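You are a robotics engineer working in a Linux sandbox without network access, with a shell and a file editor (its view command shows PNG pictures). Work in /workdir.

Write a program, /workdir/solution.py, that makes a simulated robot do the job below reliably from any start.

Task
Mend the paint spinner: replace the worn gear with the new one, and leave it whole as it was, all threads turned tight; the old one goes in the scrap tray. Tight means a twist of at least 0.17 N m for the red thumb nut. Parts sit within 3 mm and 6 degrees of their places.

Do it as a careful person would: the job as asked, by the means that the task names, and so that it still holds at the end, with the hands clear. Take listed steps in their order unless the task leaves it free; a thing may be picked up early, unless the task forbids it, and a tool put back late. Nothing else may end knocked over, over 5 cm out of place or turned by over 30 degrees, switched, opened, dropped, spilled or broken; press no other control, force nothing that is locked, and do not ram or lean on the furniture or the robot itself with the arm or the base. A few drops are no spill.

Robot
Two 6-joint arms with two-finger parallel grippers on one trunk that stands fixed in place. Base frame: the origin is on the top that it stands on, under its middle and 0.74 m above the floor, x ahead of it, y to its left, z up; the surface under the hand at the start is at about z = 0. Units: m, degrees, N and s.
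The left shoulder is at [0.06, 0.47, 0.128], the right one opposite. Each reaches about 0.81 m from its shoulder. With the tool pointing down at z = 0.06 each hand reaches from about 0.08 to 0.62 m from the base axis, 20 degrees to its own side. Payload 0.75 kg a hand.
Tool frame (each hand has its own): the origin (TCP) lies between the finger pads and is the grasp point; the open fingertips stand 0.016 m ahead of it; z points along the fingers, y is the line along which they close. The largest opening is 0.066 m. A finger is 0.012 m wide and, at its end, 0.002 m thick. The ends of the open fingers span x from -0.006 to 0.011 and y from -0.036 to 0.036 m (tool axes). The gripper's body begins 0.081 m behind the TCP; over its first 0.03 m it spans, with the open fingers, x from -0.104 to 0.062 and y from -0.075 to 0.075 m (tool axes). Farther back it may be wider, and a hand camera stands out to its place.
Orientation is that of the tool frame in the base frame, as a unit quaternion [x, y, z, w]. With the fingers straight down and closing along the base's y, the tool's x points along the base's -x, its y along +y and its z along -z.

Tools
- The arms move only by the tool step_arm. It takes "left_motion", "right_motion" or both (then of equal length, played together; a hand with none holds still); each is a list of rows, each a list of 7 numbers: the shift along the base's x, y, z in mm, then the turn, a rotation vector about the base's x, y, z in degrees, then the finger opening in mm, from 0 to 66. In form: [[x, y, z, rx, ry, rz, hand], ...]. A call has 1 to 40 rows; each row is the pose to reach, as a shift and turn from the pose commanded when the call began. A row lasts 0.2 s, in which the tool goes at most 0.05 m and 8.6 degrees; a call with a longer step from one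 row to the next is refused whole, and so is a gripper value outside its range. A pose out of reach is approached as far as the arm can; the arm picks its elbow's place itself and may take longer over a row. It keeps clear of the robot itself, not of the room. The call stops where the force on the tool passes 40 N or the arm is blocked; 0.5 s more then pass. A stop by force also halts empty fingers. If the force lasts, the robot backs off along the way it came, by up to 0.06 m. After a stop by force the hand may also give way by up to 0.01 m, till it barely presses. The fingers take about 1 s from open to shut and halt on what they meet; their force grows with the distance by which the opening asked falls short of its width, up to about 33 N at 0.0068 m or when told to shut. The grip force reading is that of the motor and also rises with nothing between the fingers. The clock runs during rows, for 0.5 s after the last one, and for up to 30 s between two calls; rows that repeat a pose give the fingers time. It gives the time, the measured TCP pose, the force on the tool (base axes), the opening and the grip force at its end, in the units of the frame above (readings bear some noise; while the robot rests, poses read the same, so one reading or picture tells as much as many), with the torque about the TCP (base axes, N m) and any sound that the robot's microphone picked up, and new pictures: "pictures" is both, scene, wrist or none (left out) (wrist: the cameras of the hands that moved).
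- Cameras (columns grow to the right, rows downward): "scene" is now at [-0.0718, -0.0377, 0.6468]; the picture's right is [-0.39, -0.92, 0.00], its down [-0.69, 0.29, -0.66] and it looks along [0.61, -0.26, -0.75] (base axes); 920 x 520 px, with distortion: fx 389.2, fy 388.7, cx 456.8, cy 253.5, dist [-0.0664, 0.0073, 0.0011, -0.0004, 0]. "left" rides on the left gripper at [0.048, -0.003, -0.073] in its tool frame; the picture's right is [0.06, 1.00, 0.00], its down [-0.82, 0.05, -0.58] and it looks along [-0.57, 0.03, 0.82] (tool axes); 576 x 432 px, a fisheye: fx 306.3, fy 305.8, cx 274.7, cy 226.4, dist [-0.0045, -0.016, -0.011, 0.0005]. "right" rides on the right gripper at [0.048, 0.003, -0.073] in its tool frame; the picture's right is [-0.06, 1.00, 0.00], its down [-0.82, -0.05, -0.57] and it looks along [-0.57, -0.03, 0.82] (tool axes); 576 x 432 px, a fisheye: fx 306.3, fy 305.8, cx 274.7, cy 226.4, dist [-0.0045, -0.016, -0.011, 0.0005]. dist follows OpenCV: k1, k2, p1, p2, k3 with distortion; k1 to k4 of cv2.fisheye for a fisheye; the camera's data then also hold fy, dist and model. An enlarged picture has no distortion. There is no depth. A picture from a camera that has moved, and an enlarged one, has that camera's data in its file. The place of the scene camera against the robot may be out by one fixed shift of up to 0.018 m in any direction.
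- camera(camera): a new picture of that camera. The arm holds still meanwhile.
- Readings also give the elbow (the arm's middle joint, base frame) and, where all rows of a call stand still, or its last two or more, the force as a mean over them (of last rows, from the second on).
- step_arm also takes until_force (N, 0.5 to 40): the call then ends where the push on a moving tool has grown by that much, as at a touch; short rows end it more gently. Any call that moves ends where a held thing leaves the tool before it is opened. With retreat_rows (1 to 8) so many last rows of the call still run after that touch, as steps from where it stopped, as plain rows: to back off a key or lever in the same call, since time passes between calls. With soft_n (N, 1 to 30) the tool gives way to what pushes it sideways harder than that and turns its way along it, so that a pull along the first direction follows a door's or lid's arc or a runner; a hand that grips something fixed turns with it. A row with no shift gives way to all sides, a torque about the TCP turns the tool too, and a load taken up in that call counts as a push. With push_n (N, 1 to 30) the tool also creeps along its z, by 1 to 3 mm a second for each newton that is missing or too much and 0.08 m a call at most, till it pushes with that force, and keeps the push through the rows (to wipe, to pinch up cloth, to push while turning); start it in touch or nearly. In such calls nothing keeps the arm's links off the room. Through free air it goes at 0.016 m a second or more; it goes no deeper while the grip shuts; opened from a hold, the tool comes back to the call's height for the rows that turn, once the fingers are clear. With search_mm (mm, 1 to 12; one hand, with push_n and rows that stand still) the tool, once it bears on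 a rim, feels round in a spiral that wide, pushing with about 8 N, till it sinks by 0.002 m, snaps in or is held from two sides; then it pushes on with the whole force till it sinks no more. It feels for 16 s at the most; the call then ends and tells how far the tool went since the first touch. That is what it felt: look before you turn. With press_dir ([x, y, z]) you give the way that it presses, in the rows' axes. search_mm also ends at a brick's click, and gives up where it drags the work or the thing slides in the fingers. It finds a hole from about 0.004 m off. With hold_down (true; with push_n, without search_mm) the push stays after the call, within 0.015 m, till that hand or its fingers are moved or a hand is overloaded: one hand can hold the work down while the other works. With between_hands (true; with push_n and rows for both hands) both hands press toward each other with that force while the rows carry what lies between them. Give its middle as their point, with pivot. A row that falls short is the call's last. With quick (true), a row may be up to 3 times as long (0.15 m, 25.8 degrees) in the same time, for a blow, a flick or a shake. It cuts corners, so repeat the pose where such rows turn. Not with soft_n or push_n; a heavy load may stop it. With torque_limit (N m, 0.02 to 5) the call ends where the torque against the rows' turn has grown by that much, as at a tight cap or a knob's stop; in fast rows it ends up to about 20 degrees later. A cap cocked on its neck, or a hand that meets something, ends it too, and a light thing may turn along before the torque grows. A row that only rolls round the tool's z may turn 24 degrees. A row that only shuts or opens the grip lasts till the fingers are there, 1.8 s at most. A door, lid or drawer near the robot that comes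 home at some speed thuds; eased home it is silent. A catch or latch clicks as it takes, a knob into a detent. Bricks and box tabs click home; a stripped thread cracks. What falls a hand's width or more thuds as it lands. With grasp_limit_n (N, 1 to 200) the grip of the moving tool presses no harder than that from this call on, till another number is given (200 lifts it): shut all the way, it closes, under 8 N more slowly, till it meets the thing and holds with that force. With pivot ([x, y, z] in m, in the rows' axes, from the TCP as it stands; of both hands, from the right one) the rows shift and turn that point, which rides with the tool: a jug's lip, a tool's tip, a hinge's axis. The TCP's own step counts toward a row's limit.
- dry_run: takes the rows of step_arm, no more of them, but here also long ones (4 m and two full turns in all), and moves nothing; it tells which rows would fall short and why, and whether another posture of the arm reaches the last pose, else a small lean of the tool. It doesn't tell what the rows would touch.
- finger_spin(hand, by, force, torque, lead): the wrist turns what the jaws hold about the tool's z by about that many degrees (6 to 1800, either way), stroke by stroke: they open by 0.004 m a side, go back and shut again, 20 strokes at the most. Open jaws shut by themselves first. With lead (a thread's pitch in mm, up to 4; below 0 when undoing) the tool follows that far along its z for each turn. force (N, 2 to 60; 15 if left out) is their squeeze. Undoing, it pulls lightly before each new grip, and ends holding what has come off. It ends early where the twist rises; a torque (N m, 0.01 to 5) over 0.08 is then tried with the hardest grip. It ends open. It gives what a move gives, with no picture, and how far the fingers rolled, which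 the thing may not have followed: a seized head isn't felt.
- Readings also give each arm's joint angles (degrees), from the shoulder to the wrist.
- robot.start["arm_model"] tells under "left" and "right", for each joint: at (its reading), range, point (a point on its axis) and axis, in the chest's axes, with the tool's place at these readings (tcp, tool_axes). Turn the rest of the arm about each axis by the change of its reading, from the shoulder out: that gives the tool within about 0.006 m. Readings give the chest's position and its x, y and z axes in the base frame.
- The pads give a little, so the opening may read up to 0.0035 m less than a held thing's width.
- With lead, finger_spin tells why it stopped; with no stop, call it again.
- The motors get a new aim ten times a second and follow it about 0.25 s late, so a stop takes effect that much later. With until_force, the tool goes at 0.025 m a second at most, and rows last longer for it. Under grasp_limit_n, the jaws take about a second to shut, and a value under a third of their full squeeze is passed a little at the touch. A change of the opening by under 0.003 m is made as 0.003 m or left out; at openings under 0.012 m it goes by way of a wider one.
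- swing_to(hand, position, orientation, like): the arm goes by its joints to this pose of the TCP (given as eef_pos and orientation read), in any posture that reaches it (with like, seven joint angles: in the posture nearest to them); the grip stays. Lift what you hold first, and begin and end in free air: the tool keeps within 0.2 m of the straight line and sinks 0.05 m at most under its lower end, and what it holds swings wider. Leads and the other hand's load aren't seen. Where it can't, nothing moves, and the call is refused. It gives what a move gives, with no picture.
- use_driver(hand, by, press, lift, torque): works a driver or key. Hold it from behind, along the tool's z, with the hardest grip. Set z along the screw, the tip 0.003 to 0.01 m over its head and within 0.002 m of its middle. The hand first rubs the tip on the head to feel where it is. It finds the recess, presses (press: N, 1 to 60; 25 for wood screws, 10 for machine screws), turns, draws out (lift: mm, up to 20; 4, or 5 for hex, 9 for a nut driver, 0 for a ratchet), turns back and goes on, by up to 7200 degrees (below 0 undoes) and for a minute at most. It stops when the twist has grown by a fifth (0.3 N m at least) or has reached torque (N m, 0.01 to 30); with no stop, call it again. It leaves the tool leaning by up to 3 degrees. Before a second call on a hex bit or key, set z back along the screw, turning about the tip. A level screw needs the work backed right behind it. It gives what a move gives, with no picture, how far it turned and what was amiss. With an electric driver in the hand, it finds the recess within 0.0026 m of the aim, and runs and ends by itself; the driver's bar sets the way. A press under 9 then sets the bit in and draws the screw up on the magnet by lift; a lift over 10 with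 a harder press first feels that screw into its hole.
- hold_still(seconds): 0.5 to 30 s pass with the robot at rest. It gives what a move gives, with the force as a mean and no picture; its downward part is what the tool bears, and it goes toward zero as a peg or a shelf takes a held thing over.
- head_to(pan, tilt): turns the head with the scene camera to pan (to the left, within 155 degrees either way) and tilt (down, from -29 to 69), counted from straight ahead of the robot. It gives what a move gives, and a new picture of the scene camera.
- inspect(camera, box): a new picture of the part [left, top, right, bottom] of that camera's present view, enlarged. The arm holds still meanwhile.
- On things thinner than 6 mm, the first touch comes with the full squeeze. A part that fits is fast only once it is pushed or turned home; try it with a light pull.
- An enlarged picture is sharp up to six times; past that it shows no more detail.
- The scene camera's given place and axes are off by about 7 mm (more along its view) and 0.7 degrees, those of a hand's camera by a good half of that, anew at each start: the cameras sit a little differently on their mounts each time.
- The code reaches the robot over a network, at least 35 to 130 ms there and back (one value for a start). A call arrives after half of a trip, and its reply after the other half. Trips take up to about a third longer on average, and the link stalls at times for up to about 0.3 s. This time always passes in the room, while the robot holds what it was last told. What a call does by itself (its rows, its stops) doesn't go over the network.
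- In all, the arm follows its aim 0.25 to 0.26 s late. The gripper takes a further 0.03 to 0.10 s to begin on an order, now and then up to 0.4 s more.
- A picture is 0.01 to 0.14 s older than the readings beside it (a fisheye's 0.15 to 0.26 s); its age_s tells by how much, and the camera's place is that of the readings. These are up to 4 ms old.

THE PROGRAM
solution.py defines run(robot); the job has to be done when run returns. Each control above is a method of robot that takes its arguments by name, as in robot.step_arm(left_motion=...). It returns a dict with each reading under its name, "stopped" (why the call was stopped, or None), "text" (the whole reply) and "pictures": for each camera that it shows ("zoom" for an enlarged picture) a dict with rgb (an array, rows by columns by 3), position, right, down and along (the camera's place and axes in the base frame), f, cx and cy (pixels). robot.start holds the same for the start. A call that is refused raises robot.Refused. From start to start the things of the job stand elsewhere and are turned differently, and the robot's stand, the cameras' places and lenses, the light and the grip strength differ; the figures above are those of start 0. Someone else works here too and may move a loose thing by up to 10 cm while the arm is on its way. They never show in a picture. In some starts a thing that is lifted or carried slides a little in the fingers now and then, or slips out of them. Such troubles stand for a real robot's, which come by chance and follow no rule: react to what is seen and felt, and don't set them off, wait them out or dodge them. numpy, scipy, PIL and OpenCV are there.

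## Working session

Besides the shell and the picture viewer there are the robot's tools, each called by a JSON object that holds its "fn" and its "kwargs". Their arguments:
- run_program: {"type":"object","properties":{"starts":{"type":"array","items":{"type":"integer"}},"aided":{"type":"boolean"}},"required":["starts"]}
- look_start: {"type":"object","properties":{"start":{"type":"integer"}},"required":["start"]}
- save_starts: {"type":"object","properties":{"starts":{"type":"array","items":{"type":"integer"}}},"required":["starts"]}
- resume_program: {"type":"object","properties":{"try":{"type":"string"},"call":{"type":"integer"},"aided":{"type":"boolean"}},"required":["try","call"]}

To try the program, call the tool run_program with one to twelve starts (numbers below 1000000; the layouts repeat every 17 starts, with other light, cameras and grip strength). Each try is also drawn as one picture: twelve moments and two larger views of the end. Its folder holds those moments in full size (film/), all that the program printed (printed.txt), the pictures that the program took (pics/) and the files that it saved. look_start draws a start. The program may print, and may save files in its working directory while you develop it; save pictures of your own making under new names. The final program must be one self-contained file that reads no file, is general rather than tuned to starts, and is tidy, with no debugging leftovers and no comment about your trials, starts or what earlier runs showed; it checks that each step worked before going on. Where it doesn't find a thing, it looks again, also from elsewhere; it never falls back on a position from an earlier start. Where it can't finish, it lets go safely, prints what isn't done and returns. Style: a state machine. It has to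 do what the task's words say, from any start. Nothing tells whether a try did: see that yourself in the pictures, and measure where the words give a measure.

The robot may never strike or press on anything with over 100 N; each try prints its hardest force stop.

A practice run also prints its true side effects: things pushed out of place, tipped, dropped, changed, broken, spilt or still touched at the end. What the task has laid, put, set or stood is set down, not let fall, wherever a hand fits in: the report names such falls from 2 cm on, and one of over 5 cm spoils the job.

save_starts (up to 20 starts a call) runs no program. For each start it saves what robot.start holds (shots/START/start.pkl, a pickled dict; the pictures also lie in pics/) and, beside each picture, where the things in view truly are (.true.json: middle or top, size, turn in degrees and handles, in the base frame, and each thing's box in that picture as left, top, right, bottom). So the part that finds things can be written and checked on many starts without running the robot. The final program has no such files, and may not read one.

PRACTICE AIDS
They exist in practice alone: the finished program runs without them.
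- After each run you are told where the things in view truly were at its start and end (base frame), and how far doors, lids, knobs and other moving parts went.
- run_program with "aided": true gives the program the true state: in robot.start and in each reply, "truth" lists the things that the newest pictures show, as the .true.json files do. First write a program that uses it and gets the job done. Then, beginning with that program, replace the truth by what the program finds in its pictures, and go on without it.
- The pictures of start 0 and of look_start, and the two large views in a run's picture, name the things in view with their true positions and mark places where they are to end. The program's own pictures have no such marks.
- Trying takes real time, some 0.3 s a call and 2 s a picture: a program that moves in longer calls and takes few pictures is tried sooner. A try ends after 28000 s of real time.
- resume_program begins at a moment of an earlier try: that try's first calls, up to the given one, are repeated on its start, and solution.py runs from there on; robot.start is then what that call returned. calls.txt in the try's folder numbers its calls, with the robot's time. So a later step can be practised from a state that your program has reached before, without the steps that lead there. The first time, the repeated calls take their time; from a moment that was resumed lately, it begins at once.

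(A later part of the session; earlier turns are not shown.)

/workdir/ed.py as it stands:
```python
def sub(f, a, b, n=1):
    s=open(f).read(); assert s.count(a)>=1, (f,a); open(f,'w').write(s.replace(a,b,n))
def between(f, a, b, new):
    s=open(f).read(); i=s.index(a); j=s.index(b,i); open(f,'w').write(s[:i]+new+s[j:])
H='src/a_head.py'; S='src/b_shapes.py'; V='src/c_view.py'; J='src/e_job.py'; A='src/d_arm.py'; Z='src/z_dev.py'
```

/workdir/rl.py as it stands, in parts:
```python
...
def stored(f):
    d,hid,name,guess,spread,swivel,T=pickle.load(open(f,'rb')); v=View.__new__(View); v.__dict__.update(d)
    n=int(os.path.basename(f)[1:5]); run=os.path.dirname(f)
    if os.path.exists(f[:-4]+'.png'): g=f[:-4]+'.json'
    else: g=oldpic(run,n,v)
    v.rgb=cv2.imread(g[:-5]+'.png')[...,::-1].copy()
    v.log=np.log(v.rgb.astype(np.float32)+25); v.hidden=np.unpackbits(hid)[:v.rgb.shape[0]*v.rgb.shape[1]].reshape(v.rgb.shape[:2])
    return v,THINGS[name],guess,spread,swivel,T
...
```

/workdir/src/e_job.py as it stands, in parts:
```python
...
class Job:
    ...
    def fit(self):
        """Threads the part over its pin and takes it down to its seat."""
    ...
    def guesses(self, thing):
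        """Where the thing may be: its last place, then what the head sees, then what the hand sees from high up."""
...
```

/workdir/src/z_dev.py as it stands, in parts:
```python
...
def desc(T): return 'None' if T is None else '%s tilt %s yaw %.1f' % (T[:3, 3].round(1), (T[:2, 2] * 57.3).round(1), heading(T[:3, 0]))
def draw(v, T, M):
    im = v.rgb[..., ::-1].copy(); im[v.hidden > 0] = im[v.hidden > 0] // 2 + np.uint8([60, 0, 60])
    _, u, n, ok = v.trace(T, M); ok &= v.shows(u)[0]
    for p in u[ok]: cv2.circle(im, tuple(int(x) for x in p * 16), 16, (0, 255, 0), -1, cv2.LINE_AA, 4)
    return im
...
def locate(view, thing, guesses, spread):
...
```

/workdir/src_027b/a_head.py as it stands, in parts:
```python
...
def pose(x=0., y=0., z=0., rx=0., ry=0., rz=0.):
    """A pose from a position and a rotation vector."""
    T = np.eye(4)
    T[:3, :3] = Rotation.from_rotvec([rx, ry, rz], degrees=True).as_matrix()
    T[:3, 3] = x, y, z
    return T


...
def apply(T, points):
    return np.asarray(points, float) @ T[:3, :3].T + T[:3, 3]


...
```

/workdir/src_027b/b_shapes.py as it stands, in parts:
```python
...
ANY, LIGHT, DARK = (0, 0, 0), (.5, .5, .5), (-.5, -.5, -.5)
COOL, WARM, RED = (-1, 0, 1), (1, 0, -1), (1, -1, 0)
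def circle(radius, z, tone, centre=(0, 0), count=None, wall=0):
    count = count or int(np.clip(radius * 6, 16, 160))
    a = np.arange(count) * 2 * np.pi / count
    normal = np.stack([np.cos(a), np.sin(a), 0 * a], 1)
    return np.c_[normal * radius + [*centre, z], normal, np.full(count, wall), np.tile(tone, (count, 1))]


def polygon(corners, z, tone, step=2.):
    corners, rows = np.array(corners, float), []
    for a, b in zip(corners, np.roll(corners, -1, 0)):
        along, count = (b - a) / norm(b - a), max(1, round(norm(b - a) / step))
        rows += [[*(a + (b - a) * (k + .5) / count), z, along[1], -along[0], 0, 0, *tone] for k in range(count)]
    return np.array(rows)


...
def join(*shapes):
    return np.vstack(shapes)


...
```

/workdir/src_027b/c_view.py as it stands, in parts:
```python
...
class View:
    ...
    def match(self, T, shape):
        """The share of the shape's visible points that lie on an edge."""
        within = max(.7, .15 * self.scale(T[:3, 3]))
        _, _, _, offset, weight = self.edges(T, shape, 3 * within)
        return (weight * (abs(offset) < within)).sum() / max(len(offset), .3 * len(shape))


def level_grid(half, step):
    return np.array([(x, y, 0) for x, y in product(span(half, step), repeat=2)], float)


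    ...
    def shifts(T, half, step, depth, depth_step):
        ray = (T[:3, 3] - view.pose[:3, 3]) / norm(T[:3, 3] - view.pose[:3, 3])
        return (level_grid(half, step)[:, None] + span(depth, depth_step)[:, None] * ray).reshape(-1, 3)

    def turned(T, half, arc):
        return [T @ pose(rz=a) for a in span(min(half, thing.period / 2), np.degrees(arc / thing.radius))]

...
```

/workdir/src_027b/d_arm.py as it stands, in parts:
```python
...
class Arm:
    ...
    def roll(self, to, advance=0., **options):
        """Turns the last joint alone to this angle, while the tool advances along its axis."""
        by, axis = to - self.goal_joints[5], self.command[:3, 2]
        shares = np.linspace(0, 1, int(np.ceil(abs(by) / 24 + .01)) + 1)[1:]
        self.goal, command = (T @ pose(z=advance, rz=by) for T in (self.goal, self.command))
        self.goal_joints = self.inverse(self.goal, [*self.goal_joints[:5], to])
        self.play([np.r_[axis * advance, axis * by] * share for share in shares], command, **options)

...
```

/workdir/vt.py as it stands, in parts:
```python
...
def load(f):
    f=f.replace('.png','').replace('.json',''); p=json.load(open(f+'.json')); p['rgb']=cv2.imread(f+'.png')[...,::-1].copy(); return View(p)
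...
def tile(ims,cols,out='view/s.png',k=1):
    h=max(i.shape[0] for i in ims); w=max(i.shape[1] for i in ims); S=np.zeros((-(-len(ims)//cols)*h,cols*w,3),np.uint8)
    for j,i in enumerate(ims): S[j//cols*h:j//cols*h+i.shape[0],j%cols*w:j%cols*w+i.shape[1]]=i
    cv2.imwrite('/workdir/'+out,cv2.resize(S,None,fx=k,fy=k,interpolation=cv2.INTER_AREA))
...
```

```bash
cd /workdir && cp -r src src_029 && grep -n "see black" runs/029_start9/printed.txt | sed -n '1,400p' | awk 'NR<=14 || (NR%25==0)' | cut -c1-170 | tail -22; grep -n "see black" runs/029_start28/printed.txt | awk -F'[][ ]' '$2>=312' | head -8 | cut -c1-170; nproc
```

```text
177:[173 258s]   see black gear m 0.78 [282.4 -23.6  33.2] tilt [-0.  -0.2] yaw -73.4 d [-0.   0.4  0. ] 0.3s
180:[176 264s]   see black gear m 0.75 [282.2 -23.6  33.4] tilt [ 0.1 -0.1] yaw -73.4 d [-0.1  0.1  0.1] 0.3s
183:[179 271s]   see black gear m 0.76 [282.4 -23.3  33.6] tilt [-0. -0.] yaw -73.4 d [0.1 0.3 0.3] 0.3s
187:[184 279s]   see black gear m 0.87 [282.1 -21.8 113.5] tilt [-0.1 -0.5] yaw -76.2 d [-0.4 -0.   0.2] 0.3s
200:[195 294s]   see black gear m 0.17 [ 445.8 -285.8   -0.7] tilt [ 0.6 -1.4] yaw -81.3 d [ 30.2 -26.2  -9.5] 2.2s
203:[199 306s]   see black gear m 0.26 [ 585.5 -109.5   -4.4] tilt [-0.5  0. ] yaw -86.3 d [  4.9  -2.4 -13.2] 2.1s
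205:[201 311s]   see black gear m 0.18 [ 443.2 -407.1  -11.9] tilt [-0.9  0.3] yaw -87.2 d [ 10.1  -2.5 -20.7] 2.0s
207:[203 317s]   see black gear m 0.22 [ 578.  -106.9    3.7] tilt [1.2 0.7] yaw -81.8 d [-15.1 -24.9  -5.1] 2.0s
211:[208 327s]   see black gear m 0.04 [ 553.4 -424.6   30.4] tilt [-0.   0.2] yaw -82.7 d [-22.2 -27.5  21.7] 2.1s
213:[210 332s]   see black gear m 0.16 [429.4 -86.3  33. ] tilt [1.3 0.3] yaw -85.2 d [23.8 13.3 24.3] 2.1s
216:[214 343s]   see black gear m 0.13 [ 570.2 -241.4   -3.5] tilt [0.1 0.5] yaw -84.4 d [ -5.4  10.7 -12.2] 2.0s
218:[216 348s]   see black gear m 0.15 [ 437.4 -414.8   -8.6] tilt [-0.2 -0.3] yaw -83.5 d [  6.8 -20.2 -17.4] 1.9s
221:[220 359s]   see black gear m 0.24 [ 400.8 -186.3   13. ] tilt [-1.1 -0.3] yaw -87.6 d [0.2 0.8 4.2] 2.2s
223:[222 364s]   see black gear m 0.19 [ 308.  -272.3  -15. ] tilt [-0.5 -0. ] yaw -87.4 d [ 29.8   2.3 -23.8] 2.2s
262:[263 457s]   see black gear m 0.17 [ 449.1 -287.7  -13.5] tilt [0.1 0.3] yaw -87.3 d [ 33.5 -28.1 -22.3] 2.2s
337:[346 652s]   see black gear m 0.16 [ 452.5 -104.8    6.1] tilt [0.4 0.6] yaw -87.6 d [-0.6 -0.2 -2.7] 2.2s
417:[433 856s]   see black gear m 0.19 [ 446.6 -286.5   -9.6] tilt [2.5 0.2] yaw -85.2 d [ 30.9 -26.9 -18.3] 2.3s
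492:[516 1052s]   see black gear m 0.14 [ 446.2 -104.6   33.1] tilt [0.3 0.6] yaw -87.5 d [-6.9  0.  24.3] 2.1s
332:[319 470s]   see black gear m 0.13 [ 368.8 -209.5  -13.7] tilt [0.  0.1] yaw -141.7 d [-24.7 -23.  -20.2] 1.9s
335:[323 480s]   see black gear m 0.38 [ 415.  -259.3   15.8] tilt [-1.7 -2.2] yaw -139.3 d [4.  2.2 9.3] 2.1s
337:[325 485s]   see black gear m 0.23 [577.8 -92.   -0.1] tilt [ 0.3 -0. ] yaw -139.3 d [ 1.7  7.  -6.6] 2.1s
339:[327 488s]   see black gear m 0.24 [575.  -70.9   1.8] tilt [0.6 2.4] yaw -141.0 d [-6.   0.6 -4.7] 2.2s
343:[332 497s]   see black gear m 0.38 [ 415.  -259.4   16.8] tilt [-0.6 -0.9] yaw -139.1 d [-1.  -0.4 10.3] 2.0s
345:[334 502s]   see black gear m 0.13 [467.7 -64.8   0. ] tilt [ 1. -1.] yaw -142.1 d [ 1.7  9.3 -6.5] 2.0s
348:[338 512s]   see black gear m 0.39 [ 415.  -259.4   16.7] tilt [-0.4 -1.4] yaw -139.0 d [-1.1  2.1 10.1] 2.1s
350:[340 516s]   see black gear m 0.19 [ 276.8 -292.7    0.5] tilt [-2.2  0.2] yaw -139.5 d [10.7 16.3 -6. ] 2.0s
2
```

```bash
cd /workdir && for s in 1 2 28 32; do echo == $s; grep -A60 DROP runs/029_start$s/printed.txt | grep -E "see|DROP|hold" | head -9 | cut -c1-190; done
```

```text
== 1
[111 169s] DROP red nut far 5 10 hand [229. -29. 136.] spinner [363. -87.] [{'name': 'red thumb nut', 'centre': [0.312, -0.035, 0.076], 'tilt': 90, 'foot_top_z': [0.059, 0.092]}]
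[116 175s]   see platter m 0.99 [363.6 -86.3  58. ] tilt [-0.1  0.1] yaw 9.8 d [0.8 0.4 0.1] 0.1s
[118 177s]   see red nut m 0.08 [221.9 -22.1  25.2] tilt [-0.  -0.1] yaw -90.9 d [-6.7  7.9 18. ] 1.6s
[122 190s]   see red nut m 0.17 [319.7 -18.6  -3.4] tilt [-0.3  0.4] yaw -89.0 d [-31.4  18.9 -10.6] 1.7s
[124 193s]   see red nut m 0.23 [313.8 -23.3   7.6] tilt [-0.3  1.2] yaw -94.5 d [-24.8   9.2   0.4] 1.7s
[126 197s]   see red nut m 0.16 [294.  -93.6  -6.2] tilt [0.1 0.3] yaw -92.6 d [  7.9   6.3 -13.4] 1.6s
[132 209s]   see red nut m 0.06 [371.9 -27.2 -21.9] tilt [0.2 0.2] yaw -84.4 d [ 15.8  20.3 -29.1] 1.7s
[134 212s]   see red nut m 0.24 [310.4 -25.9  26.8] tilt [-1.7  0.5] yaw -93.1 d [-33.2  16.6  19.5] 1.7s
[138 223s]   see red nut m 0.23 [316.5 -25.7  19.1] tilt [ 0.5 -0. ] yaw -85.8 d [20.4 -3.3 11.9] 1.4s
== 2
[91 133s] DROP red nut far 4 8 hand [ 217. -173.  136.] spinner [306. -49.] [{'name': 'red thumb nut', 'centre': [0.246, -0.196, 0.02], 'tilt': 90, 'foot_top_z': [0.003, 0.036]}]
[96 138s]   see platter m 1.00 [306.9 -49.   59.4] tilt [-0.1  0. ] yaw 13.8 d [ 0.4  0.3 -0.1] 0.1s
[98 141s]   see red nut m 0.20 [ 244.4 -205.2   20.6] tilt [1.3 0.9] yaw -83.8 d [ 27.1 -34.3  11.6] 1.6s
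[102 150s]   see red nut m 0.22 [ 244.4 -194.9   11.4] tilt [ 0.8 -1.2] yaw -88.7 d [-0.4  1.   2.3] 1.8s
[104 154s]   see red nut m 0.17 [ 342.5 -297.5    9.6] tilt [-0.7 -0.3] yaw -88.5 d [-4.9  5.9  0.5] 1.7s
[106 158s]   see red nut m 0.16 [ 301.2 -365.2  -15.1] tilt [0.6 0.7] yaw -87.4 d [ 11.3   3.2 -24.1] 1.7s
[110 164s]   see red nut m 0.26 [ 243.7 -200.8   12.1] tilt [-0.4 -0.4] yaw -87.2 d [-1.1  0.1  3. ] 1.6s
[112 168s]   see red nut m 0.16 [ 333.3 -277.7   -9.9] tilt [-0.3 -0.3] yaw -85.2 d [-14.1  20.7 -19. ] 1.5s
[116 177s]   see red nut m 0.24 [ 243.4 -202.6   10.8] tilt [-0.4  0.1] yaw -88.1 d [-1.5 -4.2  1.7] 1.7s
== 28
[111 160s] DROP red nut far 4 8 hand [ 221. -151.  136.] spinner [275. -15.] [{'name': 'red thumb nut', 'centre': [0.25, -0.115, 0.015], 'tilt': 180, 'foot_top_z': [0.008, 0.022]}]
[116 165s]   see platter m 1.00 [275.5 -14.9  57. ] tilt [-0.1  0.1] yaw 6.4 d [-0.   0.  -0.1] 0.1s
[118 168s]   see red nut m 0.17 [ 246.9 -126.9   20.7] tilt [1.2 0.7] yaw -87.1 d [26.3 23.6 14.2] 1.6s
[122 179s]   see red nut m 0.68 [ 246.9 -108.7    7.5] tilt [-1.3  0.1] yaw -95.5 d [ 6.2 -3.2  1. ] 1.7s
[125 186s]   see red nut m 0.68 [ 246.1 -107.5    4.2] tilt [ 0.5 -0.5] yaw -95.4 d [-0.8  1.2 -3.3] 1.0s
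[128 193s]   see red nut m 0.71 [ 246.3 -107.9    4.4] tilt [ 0.5 -0.2] yaw -95.6 d [ 0.1 -0.4  0.2] 0.8s
[130 197s]   see red nut m 0.70 [ 246.3 -108.5    4.2] tilt [ 0.7 -0.2] yaw -95.3 d [ 0.  -0.5 -0.2] 1.0s
[137 207s]   see red nut m 0.66 [ 247.3 -105.6  116.5] tilt [-0.5 -0.4] yaw -95.3 d [-3.3  2.8 -0.5] 4.8s
[137 207s]   hold [-2.7 -0.2 19.9] tilt [-0.3 -0.8] yaw -1.9
== 32
[111 165s] DROP red nut far 3 11 hand [ 248. -185.  133.] spinner [283. -28.] [{'name': 'red thumb nut', 'centre': [0.361, -0.105, 0.015], 'tilt': 180, 'foot_top_z': [0.008, 0.022]}]
[116 170s]   see platter m 0.76 [283.7 -28.1  55.1] tilt [-0.1  0.1] yaw -3.4 d [ 0.3 -0.2 -0.2] 0.1s
[118 173s]   see red nut m 0.11 [ 275.5 -165.9   19.9] tilt [0.3 0. ] yaw -100.1 d [26.9 17.9 15.2] 1.7s
[122 183s]   see red nut m 0.14 [ 372.8 -281.4  -15.2] tilt [0.9 0.3] yaw -104.1 d [-20.8  22.4 -19.9] 1.6s
[124 186s]   see red nut m 0.16 [ 399.3 -356.6  -14.8] tilt [-0.2 -0.5] yaw -102.6 d [  3.2  22.2 -19.5] 1.6s
[126 189s]   see red nut m 0.16 [ 395.2 -356.6    6.3] tilt [-0.8  0.2] yaw -98.0 d [1.5 7.2 1.6] 1.6s
[130 197s]   see red nut m 0.52 [350.6 -98.    8.4] tilt [ 0.7 -1.7] yaw -98.9 d [4.5 3.3 3.7] 1.6s
[133 206s]   see red nut m 0.32 [350.6 -97.4   4. ] tilt [ 0.6 -3.1] yaw -98.8 d [-0.   0.6 -4.4] 1.0s
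[139 217s]   see platter m 0.76 [283.8 -27.9  55. ] tilt [-0.1  0.2] yaw -3.4 d [ 0.1  0.2 -0.1] 0.1s
```

```bash
cd /workdir && cat > n1.py <<'E'
from rl import *
fs=['runs/029_start1/v0124_red','runs/029_start1/v0134_red','runs/029_start2/v0102_red','runs/029_start2/v0110_red','runs/029_start28/v0122_red','runs/029_start28/v0128_red']
ims=[cv2.resize(cv2.imread(f+'.png'),(560,560)) for f in fs]
tile(ims,3)
E
python3 n1.py
```

```text
(no output)
```

View /workdir/view/s.png

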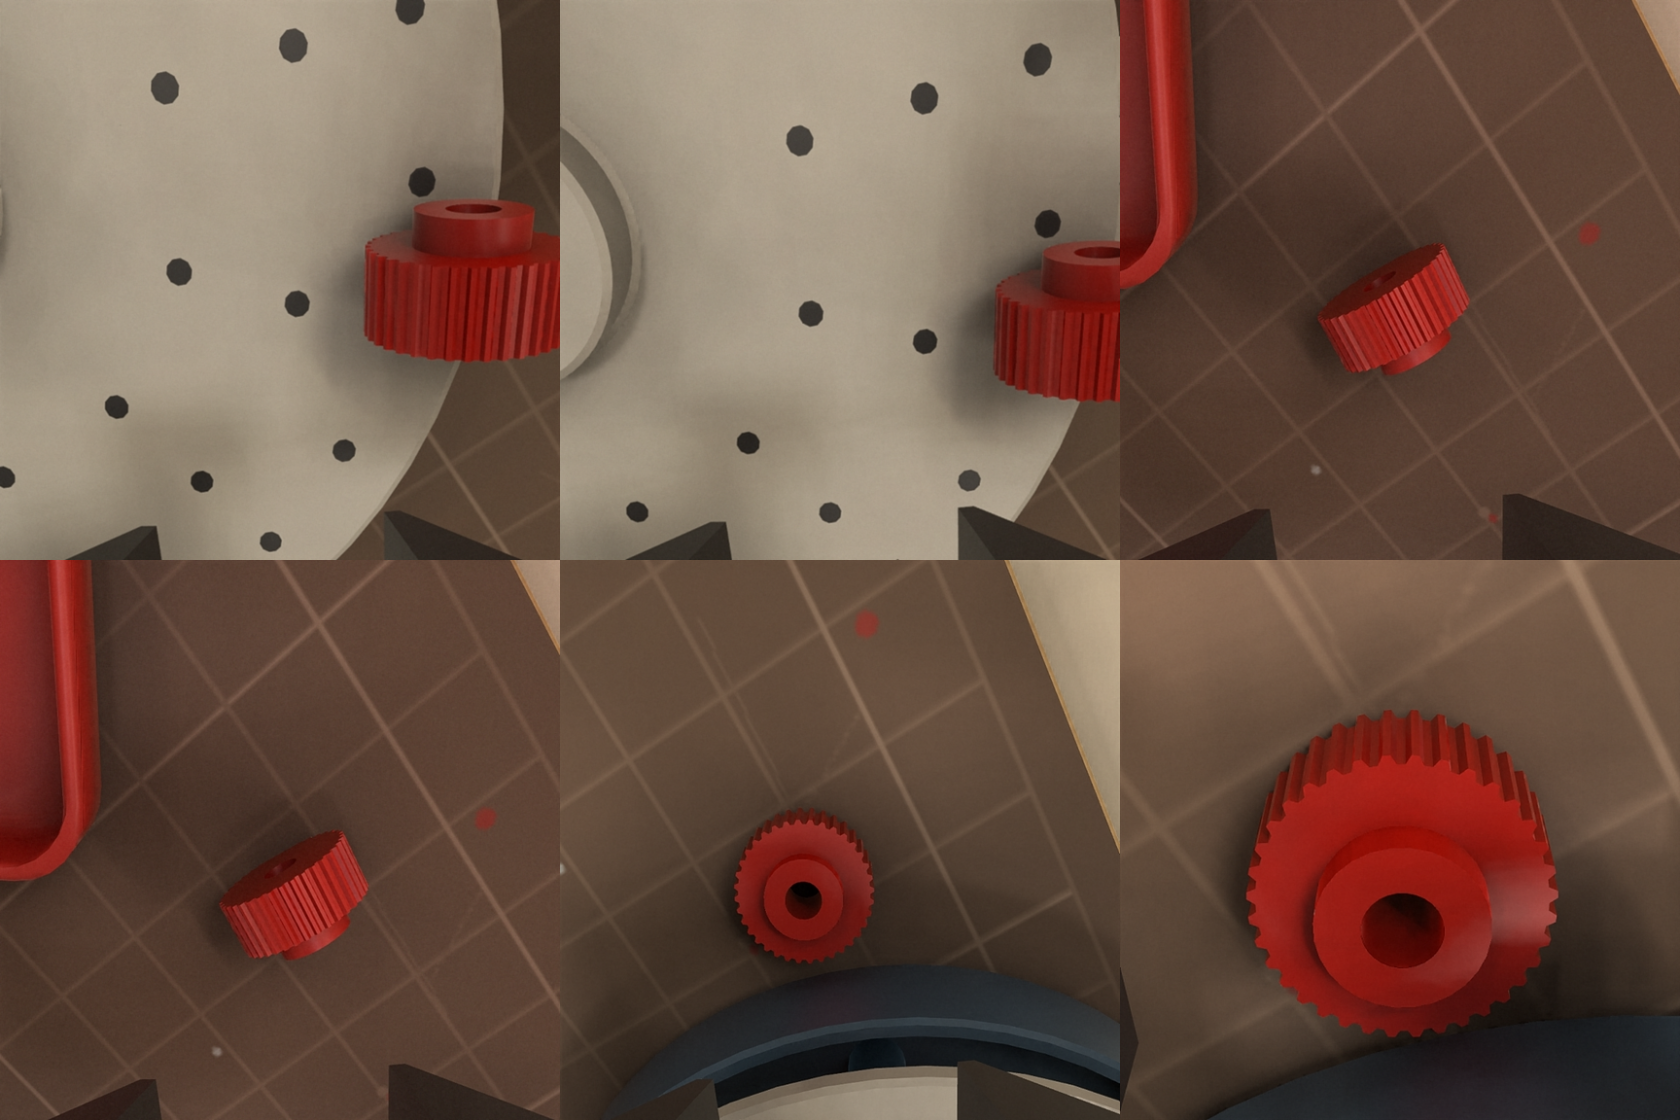

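```bash
cd /workdir && cat > ea.py <<'E'
from ed import *
between(V,"    def starts():","    best, step = (0, None)",'''    def outlined(T):
        return view.fit(T, thing.rough, [3, 3, 3] + [thing.radius / 40] * 3, (3, 2, 1.5))

    def starts():
        """Ever bolder first guesses, each with how far its turn may be off. At last the thing may lie aslant."""
        yield guesses[0], 5
        for (half, swivel), guess in product([(8, 15), (spread, 180)][:1 + (spread > 8)], guesses):
            poses = [guess] if thing.round else turned(guess, swivel, 4)
            places = shifts(guess, half, 1.5 if thing.round else 2.5, .7 * half, 5)
            peaks, swivel = view.peaks(poses, places, thing.rough, 1.5, 3), swivel if thing.round else 2
            yield from ((outlined(T), swivel) for T, _ in peaks)
        face = pose(z=thing.rough[0, 2])
        for rx, ry in circle(12, 0, ANY, count=8)[:8 * (spread > 8), :2]:
            yield outlined(peaks[0][0] @ face @ pose(rx=rx, ry=ry) @ inv(face)), swivel

''')
E
PYTHONPATH=. python3 ea.py && cat > n2.py <<'E'
from rl import *
for f in ['runs/029_start9/v0220_black','runs/029_start9/v0594_black','runs/029_start28/v0323_black','runs/029_start28/v0332_black','runs/029_start28/v0678_black']+[g[:-4] for g in sorted(glob.glob('runs/029_start9/v0[12]*_black.pkl'))[4:16]]+[g[:-4] for g in sorted(glob.glob('runs/029_start2/v01[01]*_red.pkl'))]:
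    v,th,g,sp,gs,T=stored(f+'.pkl'); t=time.time(); U=locate(v,th,gs,sp)
    print(f,sp,'old %.2f new %.2f'%(v.match(T,th.fine),v.match(U,th.fine)),desc(U),'%.1fs'%(time.time()-t))
E
python3 n2.py
```

```text
runs/029_start9/v0220_black 30 old 0.24 new 0.24 [ 400.79 -186.31   12.98] tilt [-1.12 -0.29] yaw -87.6 3.8s
runs/029_start9/v0594_black 30 old 0.25 new 0.25 [ 401.42 -186.     11.52] tilt [-1.6  -0.35] yaw -87.9 3.9s
runs/029_start28/v0323_black 30 old 0.38 new 0.87 [ 415.27 -258.34   13.73] tilt [ -0.13 -14.51] yaw -140.0 2.9s
runs/029_start28/v0332_black 30 old 0.38 new 0.85 [ 415.36 -258.24   13.79] tilt [ -0.17 -14.53] yaw -140.0 2.9s
runs/029_start28/v0678_black 30 old 0.38 new 0.84 [ 415.19 -258.13   13.82] tilt [ -0.19 -14.61] yaw -140.0 2.9s
runs/029_start9/v0195_black 30 old 0.17 new 0.18 [ 448.22 -287.27  -12.2 ] tilt [  1.71 -12.51] yaw -82.5 4.0s
runs/029_start9/v0199_black 30 old 0.26 new 0.26 [ 585.54 -109.5    -4.44] tilt [-0.45  0.05] yaw -86.3 3.9s
runs/029_start9/v0201_black 30 old 0.18 new 0.18 [ 443.19 -407.07  -11.94] tilt [-0.91  0.32] yaw -87.2 3.9s
runs/029_start9/v0203_black 30 old 0.22 new 0.22 [ 578.02 -106.93    3.68] tilt [1.21 0.68] yaw -81.8 3.7s
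runs/029_start9/v0208_black 30 old 0.04 new 0.05 [ 558.53 -425.66   29.71] tilt [  1.08 -11.79] yaw -82.6 3.8s
runs/029_start9/v0210_black 30 old 0.16 new 0.21 [429.28 -88.21  40.37] tilt [-9.24  6.49] yaw -84.8 3.7s
runs/029_start9/v0214_black 30 old 0.13 new 0.13 [ 570.22 -241.36   -3.45] tilt [0.07 0.5 ] yaw -84.4 3.9s
runs/029_start9/v0216_black 30 old 0.15 new 0.15 [ 437.45 -414.78   -8.6 ] tilt [-0.22 -0.3 ] yaw -83.5 3.8s
runs/029_start9/v0220_black 30 old 0.24 new 0.24 [ 400.79 -186.31   12.98] tilt [-1.12 -0.29] yaw -87.6 3.9s
runs/029_start9/v0222_black 30 old 0.19 new 0.19 [ 309.68 -274.02  -12.53] tilt [-9.22  6.38] yaw -83.3 3.7s
runs/029_start9/v0229_black 30 old 0.17 new 0.18 [ 448.91 -286.53  -14.47] tilt [  1.97 -12.31] yaw -84.9 3.7s
runs/029_start9/v0233_black 30 old 0.24 new 0.24 [ 582.25 -110.05    0.45] tilt [ 0.1  -0.32] yaw -86.0 3.7s
runs/029_start2/v0102_red 30 old 0.22 new 0.27 [ 237.94 -205.12   28.12] tilt [12.63 -0.19] yaw -84.7 3.1s
runs/029_start2/v0104_red 30 old 0.17 new 0.17 [ 342.17 -290.65  -17.62] tilt [9.31 9.99] yaw -86.4 3.0s
runs/029_start2/v0106_red 30 old 0.16 new 0.18 [ 300.86 -368.5   -17.  ] tilt [-0.57 12.36] yaw -94.5 2.9s
runs/029_start2/v0110_red 30 old 0.26 new 0.26 [ 237.3  -205.87   29.18] tilt [13.23  0.49] yaw -87.4 2.9s
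runs/029_start2/v0112_red 30 old 0.16 new 0.23 [ 343.29 -292.71  -22.88] tilt [9.29 9.95] yaw -84.0 2.9s
runs/029_start2/v0116_red 30 old 0.24 new 0.24 [ 243.39 -202.6    10.78] tilt [-0.42  0.13] yaw -88.1 2.9s
runs/029_start2/v0118_red 30 old 0.17 new 0.17 [ 342.81 -313.18   -5.87] tilt [-0.49 -0.13] yaw -84.3 2.9s
```

```bash
cd /workdir && cat > n3.py <<'E'
from rl import *
v,th,g,sp,gs,T=stored('runs/029_start9/v0220_black.pkl')
pk=v.peaks([g],level_grid(30,1.5),th.rough,1.5,3)
print([(desc(p),s) for p,s in pk])
res=[]
face=pose(z=4.9)
for a in range(0,360,30):
    U=pk[0][0]@face@pose(rx=14*np.cos(np.radians(a)),ry=14*np.sin(np.radians(a)))@inv(face)
    U=v.fit(U,th.rough,[3,3,3,.7,.7,.7],(3,2,1.5))
    W=locate(v,th,[U],8); print(a,desc(W),v.match(W,th.fine)); res.append((v.match(W,th.fine),a,W))
tile([draw(v,T,th.fine,1),draw(v,max(res)[2],th.fine,1)],2)
E
python3 n3.py
```

```text
[('[ 408.12 -196.07    8.78] tilt [0. 0.] yaw -85.0', np.float64(0.30139139324739583)), ('[ 408.12 -200.57    8.78] tilt [0. 0.] yaw -85.0', np.float64(0.28819284811853596)), ('[ 399.12 -197.57    8.78] tilt [0. 0.] yaw -85.0', np.float64(0.26723750447358924))]
0 [ 405.21 -198.2     7.61] tilt [-12.53  -0.41] yaw -83.1 0.16128355850239987
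30 [ 408.71 -195.61    6.04] tilt [-12.4   -6.97] yaw -82.8 0.17696137766917355
60 [ 406.74 -201.63   10.09] tilt [ -3.46 -13.85] yaw -84.9 0.19786177514756773
90 [ 411.41 -201.52    3.48] tilt [  1.4  -13.82] yaw -83.5 0.16495800069741504
120 [ 412.37 -201.76   -1.38] tilt [  8.59 -12.36] yaw -85.1 0.17494965647311544
150 [ 412.41 -201.54    1.32] tilt [12.54 -6.11] yaw -87.4 0.16300438694499683
180 [ 410.7  -202.48    5.68] tilt [13.83  4.22] yaw -85.0 0.16871098752163682
210 [ 411.36 -194.55   -1.81] tilt [10.93  9.12] yaw -82.9 0.1654725587774038
240 [ 408.91 -196.61    4.4 ] tilt [ 6.06 12.14] yaw -87.9 0.1781629725597942
270 [ 410.14 -196.04    5.13] tilt [-0.83 12.14] yaw -83.7 0.17989274417743967
300 [ 406.63 -197.24    8.07] tilt [-8.02 12.58] yaw -83.7 0.17353410914704515
330 [ 408.53 -197.63    8.02] tilt [-13.42   5.21] yaw -85.9 0.16181618807934056
```

View /workdir/view/s.png

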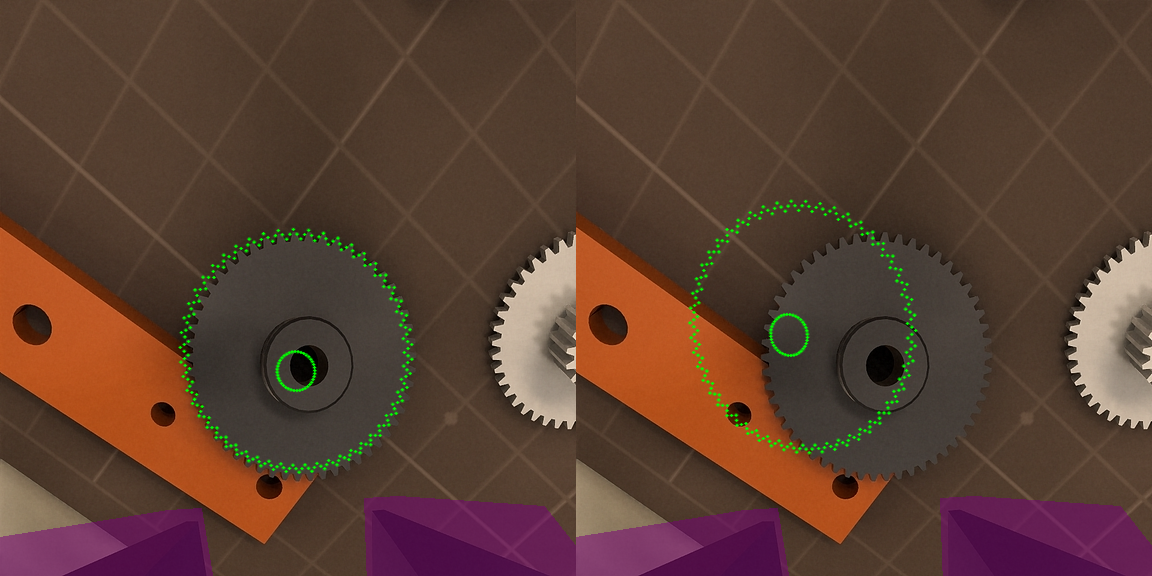

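```bash
cd /workdir && cat > ea.py <<'E'
from ed import *
between(V,"    def outlined(T):","    best, step = (0, None)",'''    def starts():
        """Ever bolder first guesses, each with how far its turn may be off. The last ones lie aslant."""
        yield guesses[0], 5
        for (half, swivel), guess in product([(8, 15), (spread, 180)][:1 + (spread > 8)], guesses):
            poses = [guess] if thing.round else turned(guess, swivel, 4)
            places = shifts(guess, half, 1.5 if thing.round else 2.5, .7 * half, 5)
            for T, _ in view.peaks(poses, places, thing.rough, 1.5, 3):
                T = view.fit(T, thing.rough, [3, 3, 3] + [thing.radius / 40] * 3, (3, 2, 1.5))
                yield T, swivel if thing.round else 2
        if spread > 8 and .15 < best[0] < .6:
            face = best[1] @ pose(z=thing.rough[0, 2])
            for rx, ry in circle(12, 0, ANY, count=8)[:, :2]:
                yield face @ pose(rx=rx, ry=ry) @ pose(z=-thing.rough[0, 2]), 5

''')
E
PYTHONPATH=. python3 ea.py && python3 n2.py
```

```text
runs/029_start9/v0220_black 30 old 0.24 new 0.97 [ 401.18 -184.94   15.16] tilt [-14.22   0.  ] yaw -85.6 2.1s
runs/029_start9/v0594_black 30 old 0.25 new 0.97 [ 401.5  -184.79   15.05] tilt [-14.27  -0.  ] yaw -85.7 2.1s
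runs/029_start28/v0323_black 30 old 0.38 new 0.87 [ 415.28 -258.33   13.71] tilt [ -0.15 -14.51] yaw -140.0 2.8s
runs/029_start28/v0332_black 30 old 0.38 new 0.85 [ 415.37 -258.24   13.77] tilt [ -0.19 -14.52] yaw -140.0 2.8s
runs/029_start28/v0678_black 30 old 0.38 new 0.84 [ 415.2  -258.12   13.8 ] tilt [ -0.21 -14.61] yaw -140.1 2.7s
runs/029_start9/v0195_black 30 old 0.17 new 0.18 [ 445.12 -286.5     0.56] tilt [12.34  0.21] yaw -79.5 3.7s
runs/029_start9/v0199_black 30 old 0.26 new 0.26 [ 585.54 -109.5    -4.44] tilt [-0.45  0.05] yaw -86.3 3.7s
runs/029_start9/v0201_black 30 old 0.18 new 0.18 [ 443.19 -407.07  -11.94] tilt [-0.91  0.32] yaw -87.2 3.8s
runs/029_start9/v0203_black 30 old 0.22 new 0.22 [ 578.31 -107.12    3.1 ] tilt [-0.6  12.87] yaw -81.9 3.6s
runs/029_start9/v0208_black 30 old 0.04 new 0.04 [ 553.41 -424.58   30.44] tilt [-0.03  0.18] yaw -82.7 1.9s
runs/029_start9/v0210_black 30 old 0.16 new 0.20 [425.69 -87.64  38.35] tilt [12.96  1.92] yaw -82.3 3.8s
runs/029_start9/v0214_black 30 old 0.13 new 0.13 [ 570.22 -241.36   -3.45] tilt [0.07 0.5 ] yaw -84.4 2.0s
runs/029_start9/v0216_black 30 old 0.15 new 0.15 [ 437.45 -414.78   -8.6 ] tilt [-0.22 -0.3 ] yaw -83.5 4.2s
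runs/029_start9/v0220_black 30 old 0.24 new 0.97 [ 401.18 -184.94   15.16] tilt [-14.22   0.  ] yaw -85.6 2.4s
runs/029_start9/v0222_black 30 old 0.19 new 0.19 [ 307.97 -272.28  -15.02] tilt [-0.52 -0.01] yaw -87.4 4.2s
runs/029_start9/v0229_black 30 old 0.17 new 0.17 [ 422.02 -261.25    7.74] tilt [-11.52   0.45] yaw -87.6 4.7s
runs/029_start9/v0233_black 30 old 0.24 new 0.24 [ 582.25 -110.05    0.45] tilt [ 0.1  -0.32] yaw -86.0 4.6s
runs/029_start2/v0102_red 30 old 0.22 new 0.25 [ 246.47 -192.44   10.07] tilt [-6.56 -9.57] yaw -88.4 3.6s
runs/029_start2/v0104_red 30 old 0.17 new 0.17 [ 345.35 -297.3    10.43] tilt [-12.7   -0.73] yaw -88.4 3.5s
runs/029_start2/v0106_red 30 old 0.16 new 0.19 [ 298.72 -363.03  -18.82] tilt [10.59 -7.42] yaw -90.3 3.5s
runs/029_start2/v0110_red 30 old 0.26 new 0.29 [ 241.07 -203.47   15.43] tilt [8.63 8.95] yaw -90.6 3.6s
runs/029_start2/v0112_red 30 old 0.16 new 0.17 [ 335.62 -280.27   -7.72] tilt [-9.79  7.56] yaw -80.8 3.6s
runs/029_start2/v0116_red 30 old 0.24 new 0.27 [ 242.92 -198.82   11.54] tilt [  1.66 -11.18] yaw -88.6 3.7s
runs/029_start2/v0118_red 30 old 0.17 new 0.17 [ 342.81 -313.18   -5.87] tilt [-0.49 -0.13] yaw -84.3 3.9s
```

```bash
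cd /workdir && cat > n4.py <<'E'
from rl import *
WHEEL=apply(pose(ry=90),join(circle(12.3,-5,ANY,count=24),circle(12.3,5,ANY,count=24),circle(6.5,9,ANY,count=12))[:,:3])
def lying(view, middle, half, step):
    def outline(T):
        eye = apply(inv(T), view.pose[:3, 3])
        shadow = eye + (WHEEL - eye) * eye[2] / (eye[2] - WHEEL[:, 2:])
        return polygon(cv2.convexHull(shadow[:, :2].astype(np.float32))[:, 0], 0, RED, 3)
    poses = [middle @ pose(rz=yaw) for yaw in range(0, 360, 10)]
    r=[view.peaks([T], level_grid(half, step), outline(T), step)[0] for T in poses]
    T,s=max(r, key=lambda peak: peak[1])
    return T,s,outline(T),np.array([x[1] for x in r])
ims=[]
for f,z,xy in [('029_start1/v0124',77,(312,-33)),('029_start1/v0134',77,(315,-30)),('029_start2/v0102',21.5,None),('029_start2/v0110',21.5,None),('029_start2/v0116',21.5,None),('029_start2/v0098',21.5,(240,-190)),('029_start28/v0122',20,None),('029_start2/v0104',21.5,None)]:
    v,th,g,sp,gs,T=stored(f'runs/{f}_red.pkl'); t=time.time()
    W=pose(*(xy or g[:2,3]),z)
    for half,step in (30,2),(4,.5):
        W,s,o,al=lying(v,pose(*W[:2,3],z),half,step)
    k=al.argmax()
    print(f,desc(W),'%.2f opp %.2f'%(s,np.roll(al,-k)[14:23].max()),'%.1fs'%(time.time()-t)); ims.append(cv2.resize(draw(v,W,o,1),(450,450)))
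tile(ims,4)
E
python3 n4.py
```

```text
029_start1/v0124 [308.  -34.5  77. ] tilt [0. 0.] yaw -120.0 0.79 opp 0.62 1.9s
029_start1/v0134 [308.5 -35.   77. ] tilt [0. 0.] yaw -130.0 0.81 opp 0.78 1.8s
029_start2/v0102 [ 243.85 -199.39   21.5 ] tilt [0. 0.] yaw 80.0 0.82 opp 0.59 1.5s
029_start2/v0110 [ 243.85 -198.89   21.5 ] tilt [0. 0.] yaw 80.0 0.83 opp 0.58 1.5s
029_start2/v0116 [ 243.85 -198.89   21.5 ] tilt [0. 0.] yaw 80.0 0.81 opp 0.59 1.4s
029_start2/v0098 [ 244.  -199.    21.5] tilt [0. 0.] yaw 80.0 0.77 opp 0.54 1.6s
029_start28/v0122 [ 247.15 -108.45   20.  ] tilt [0. 0.] yaw 20.0 0.66 opp 0.56 1.5s
029_start2/v0104 [ 337.85 -291.39   21.5 ] tilt [0. 0.] yaw -140.0 0.36 opp 0.35 1.6s
```

View /workdir/view/s.png

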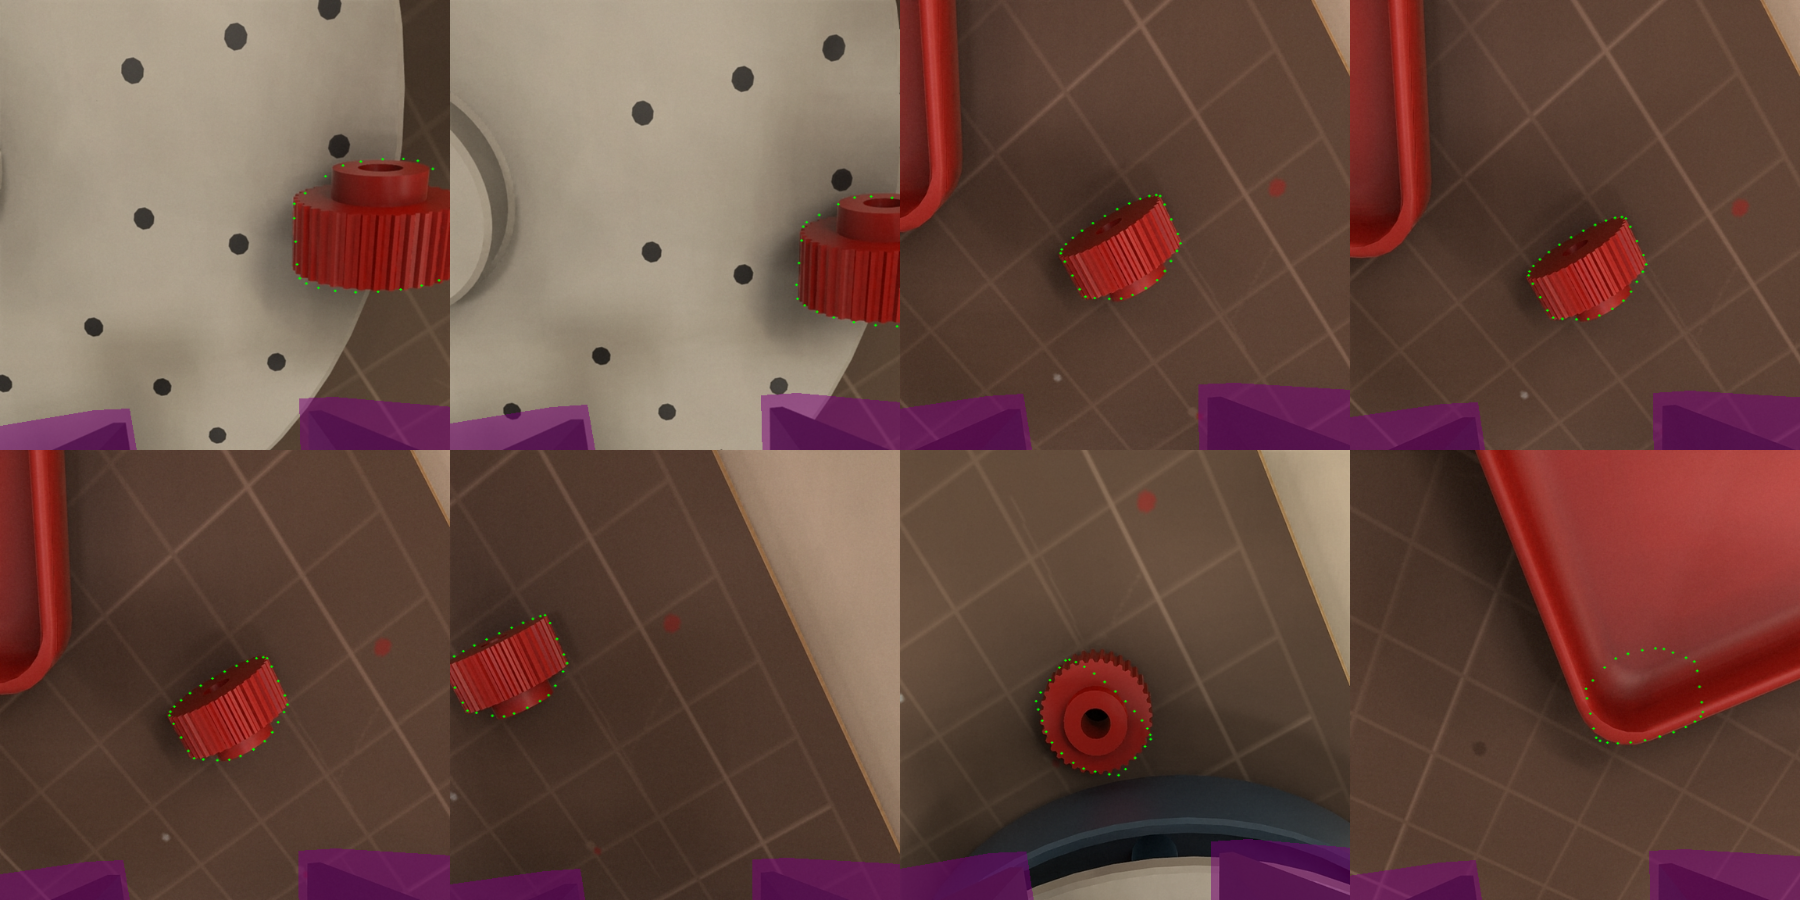

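```bash
cd /workdir && cat > n5.py <<'E'
from rl import *
res=[]
for f in sorted(glob.glob('runs/02[6-9]_start*/v*_red.pkl')):
    d=pickle.load(open(f,'rb'))
    if d[4]<=12 or d[6] is None: continue
    v,th,g,sp,gs,T=stored(f)
    m=v.match(T,th.fine)
    if m<.42: continue
    sc=[]
    for r,z in (6.5,18),(7,18),(6.5,14):
        B=circle(r,z,ANY,count=40); U=v.fit(T,B,[1,1,1,.01,.01,.01],(1.5,1,.5)); sc+=[v.match(U,B)]
    pk=v.peaks([T],level_grid(1.5,.25),circle(6.5,18,ANY,count=40),.3)[0][1]
    res.append((pk,f,m,sc))
for pk,f,m,sc in sorted(res)[::-1][:22]: print(f,'m %.2f'%m,np.round(sc,2),'pk %.2f'%pk)
print(len(res))
E
python3 n5.py
```

```text
runs/029_start32/v0193_red.pkl m 0.51 [0.4  0.52 0.42] pk 0.57
runs/029_start32/v0163_red.pkl m 0.51 [0.4  0.48 0.34] pk 0.56
runs/029_start32/v0226_red.pkl m 0.53 [0.43 0.59 0.35] pk 0.56
runs/029_start32/v0237_red.pkl m 0.53 [0.4  0.39 0.36] pk 0.56
runs/029_start32/v0141_red.pkl m 0.55 [0.42 0.5  0.35] pk 0.56
runs/029_start32/v0215_red.pkl m 0.55 [0.4  0.53 0.37] pk 0.56
runs/029_start32/v0152_red.pkl m 0.52 [0.4  0.5  0.34] pk 0.55
runs/029_start32/v0182_red.pkl m 0.54 [0.42 0.46 0.39] pk 0.55
runs/029_start32/v0204_red.pkl m 0.52 [0.33 0.57 0.32] pk 0.55
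runs/029_start32/v0259_red.pkl m 0.53 [0.42 0.48 0.39] pk 0.55
runs/029_start32/v0130_red.pkl m 0.52 [0.41 0.55 0.38] pk 0.55
runs/029_start32/v0248_red.pkl m 0.52 [0.41 0.48 0.4 ] pk 0.54
runs/029_start28/v0122_red.pkl m 0.68 [0.33 0.94 0.3 ] pk 0.50
runs/029_start5/v0082_red.pkl m 0.91 [0.24 0.19 0.27] pk 0.25
runs/027_start79/v0095_red.pkl m 0.92 [0.22 0.26 0.25] pk 0.24
runs/029_start8/v0080_red.pkl m 0.96 [0.23 0.24 0.29] pk 0.24
runs/029_start32/v0095_red.pkl m 0.91 [0.22 0.13 0.13] pk 0.24
runs/027_start74/v0083_red.pkl m 0.93 [0.25 0.28 0.21] pk 0.23
runs/029_start6/v0080_red.pkl m 0.95 [0.11 0.15 0.15] pk 0.23
runs/027_start76/v0081_red.pkl m 0.91 [0.17 0.12 0.17] pk 0.22
runs/029_start2/v0079_red.pkl m 0.93 [0.13 0.17 0.17] pk 0.22
runs/027_start70/v0083_red.pkl m 0.90 [0.14 0.12 0.12] pk 0.22
54
```

```bash
cd /workdir && python3 -c "
import pickle,glob
s=pickle.load(open(sorted(glob.glob('shots/*/start.pkl'))[0],'rb')); print(s['arm_model']['right']['range'])"; for s in 1 2 28 32 6 27 9; do echo $s $(grep -A12 DROP runs/029_start$s/printed.txt | grep STATE | head -2 | cut -c1-40); done
```

```text
[[-175.0, 175.0], [-104.0, 70.0], [0.0, 0.0], [2.0, 178.0], [-175.0, 175.0], [-105.0, 126.0], [-175.0, 175.0]]
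1 [111 169s] STATE RECOVER red nut real 86 [114 172s] STATE PICK red nut real 873
2 [91 133s] STATE RECOVER red nut real 721 [94 136s] STATE PICK red nut real 727
28 [111 160s] STATE RECOVER red nut real 86 [114 163s] STATE PICK red nut real 873
32 [111 165s] STATE RECOVER red nut real 86 [114 168s] STATE PICK red nut real 874
6 [95 141s] STATE RECOVER red nut real 735 [98 145s] STATE PICK red nut real 742
27 [121 177s] STATE RECOVER platter real 87 [124 180s] STATE PICK platter real 877
9 [188 284s] STATE RECOVER black gear real [191 287s] STATE PICK black gear real 13
```

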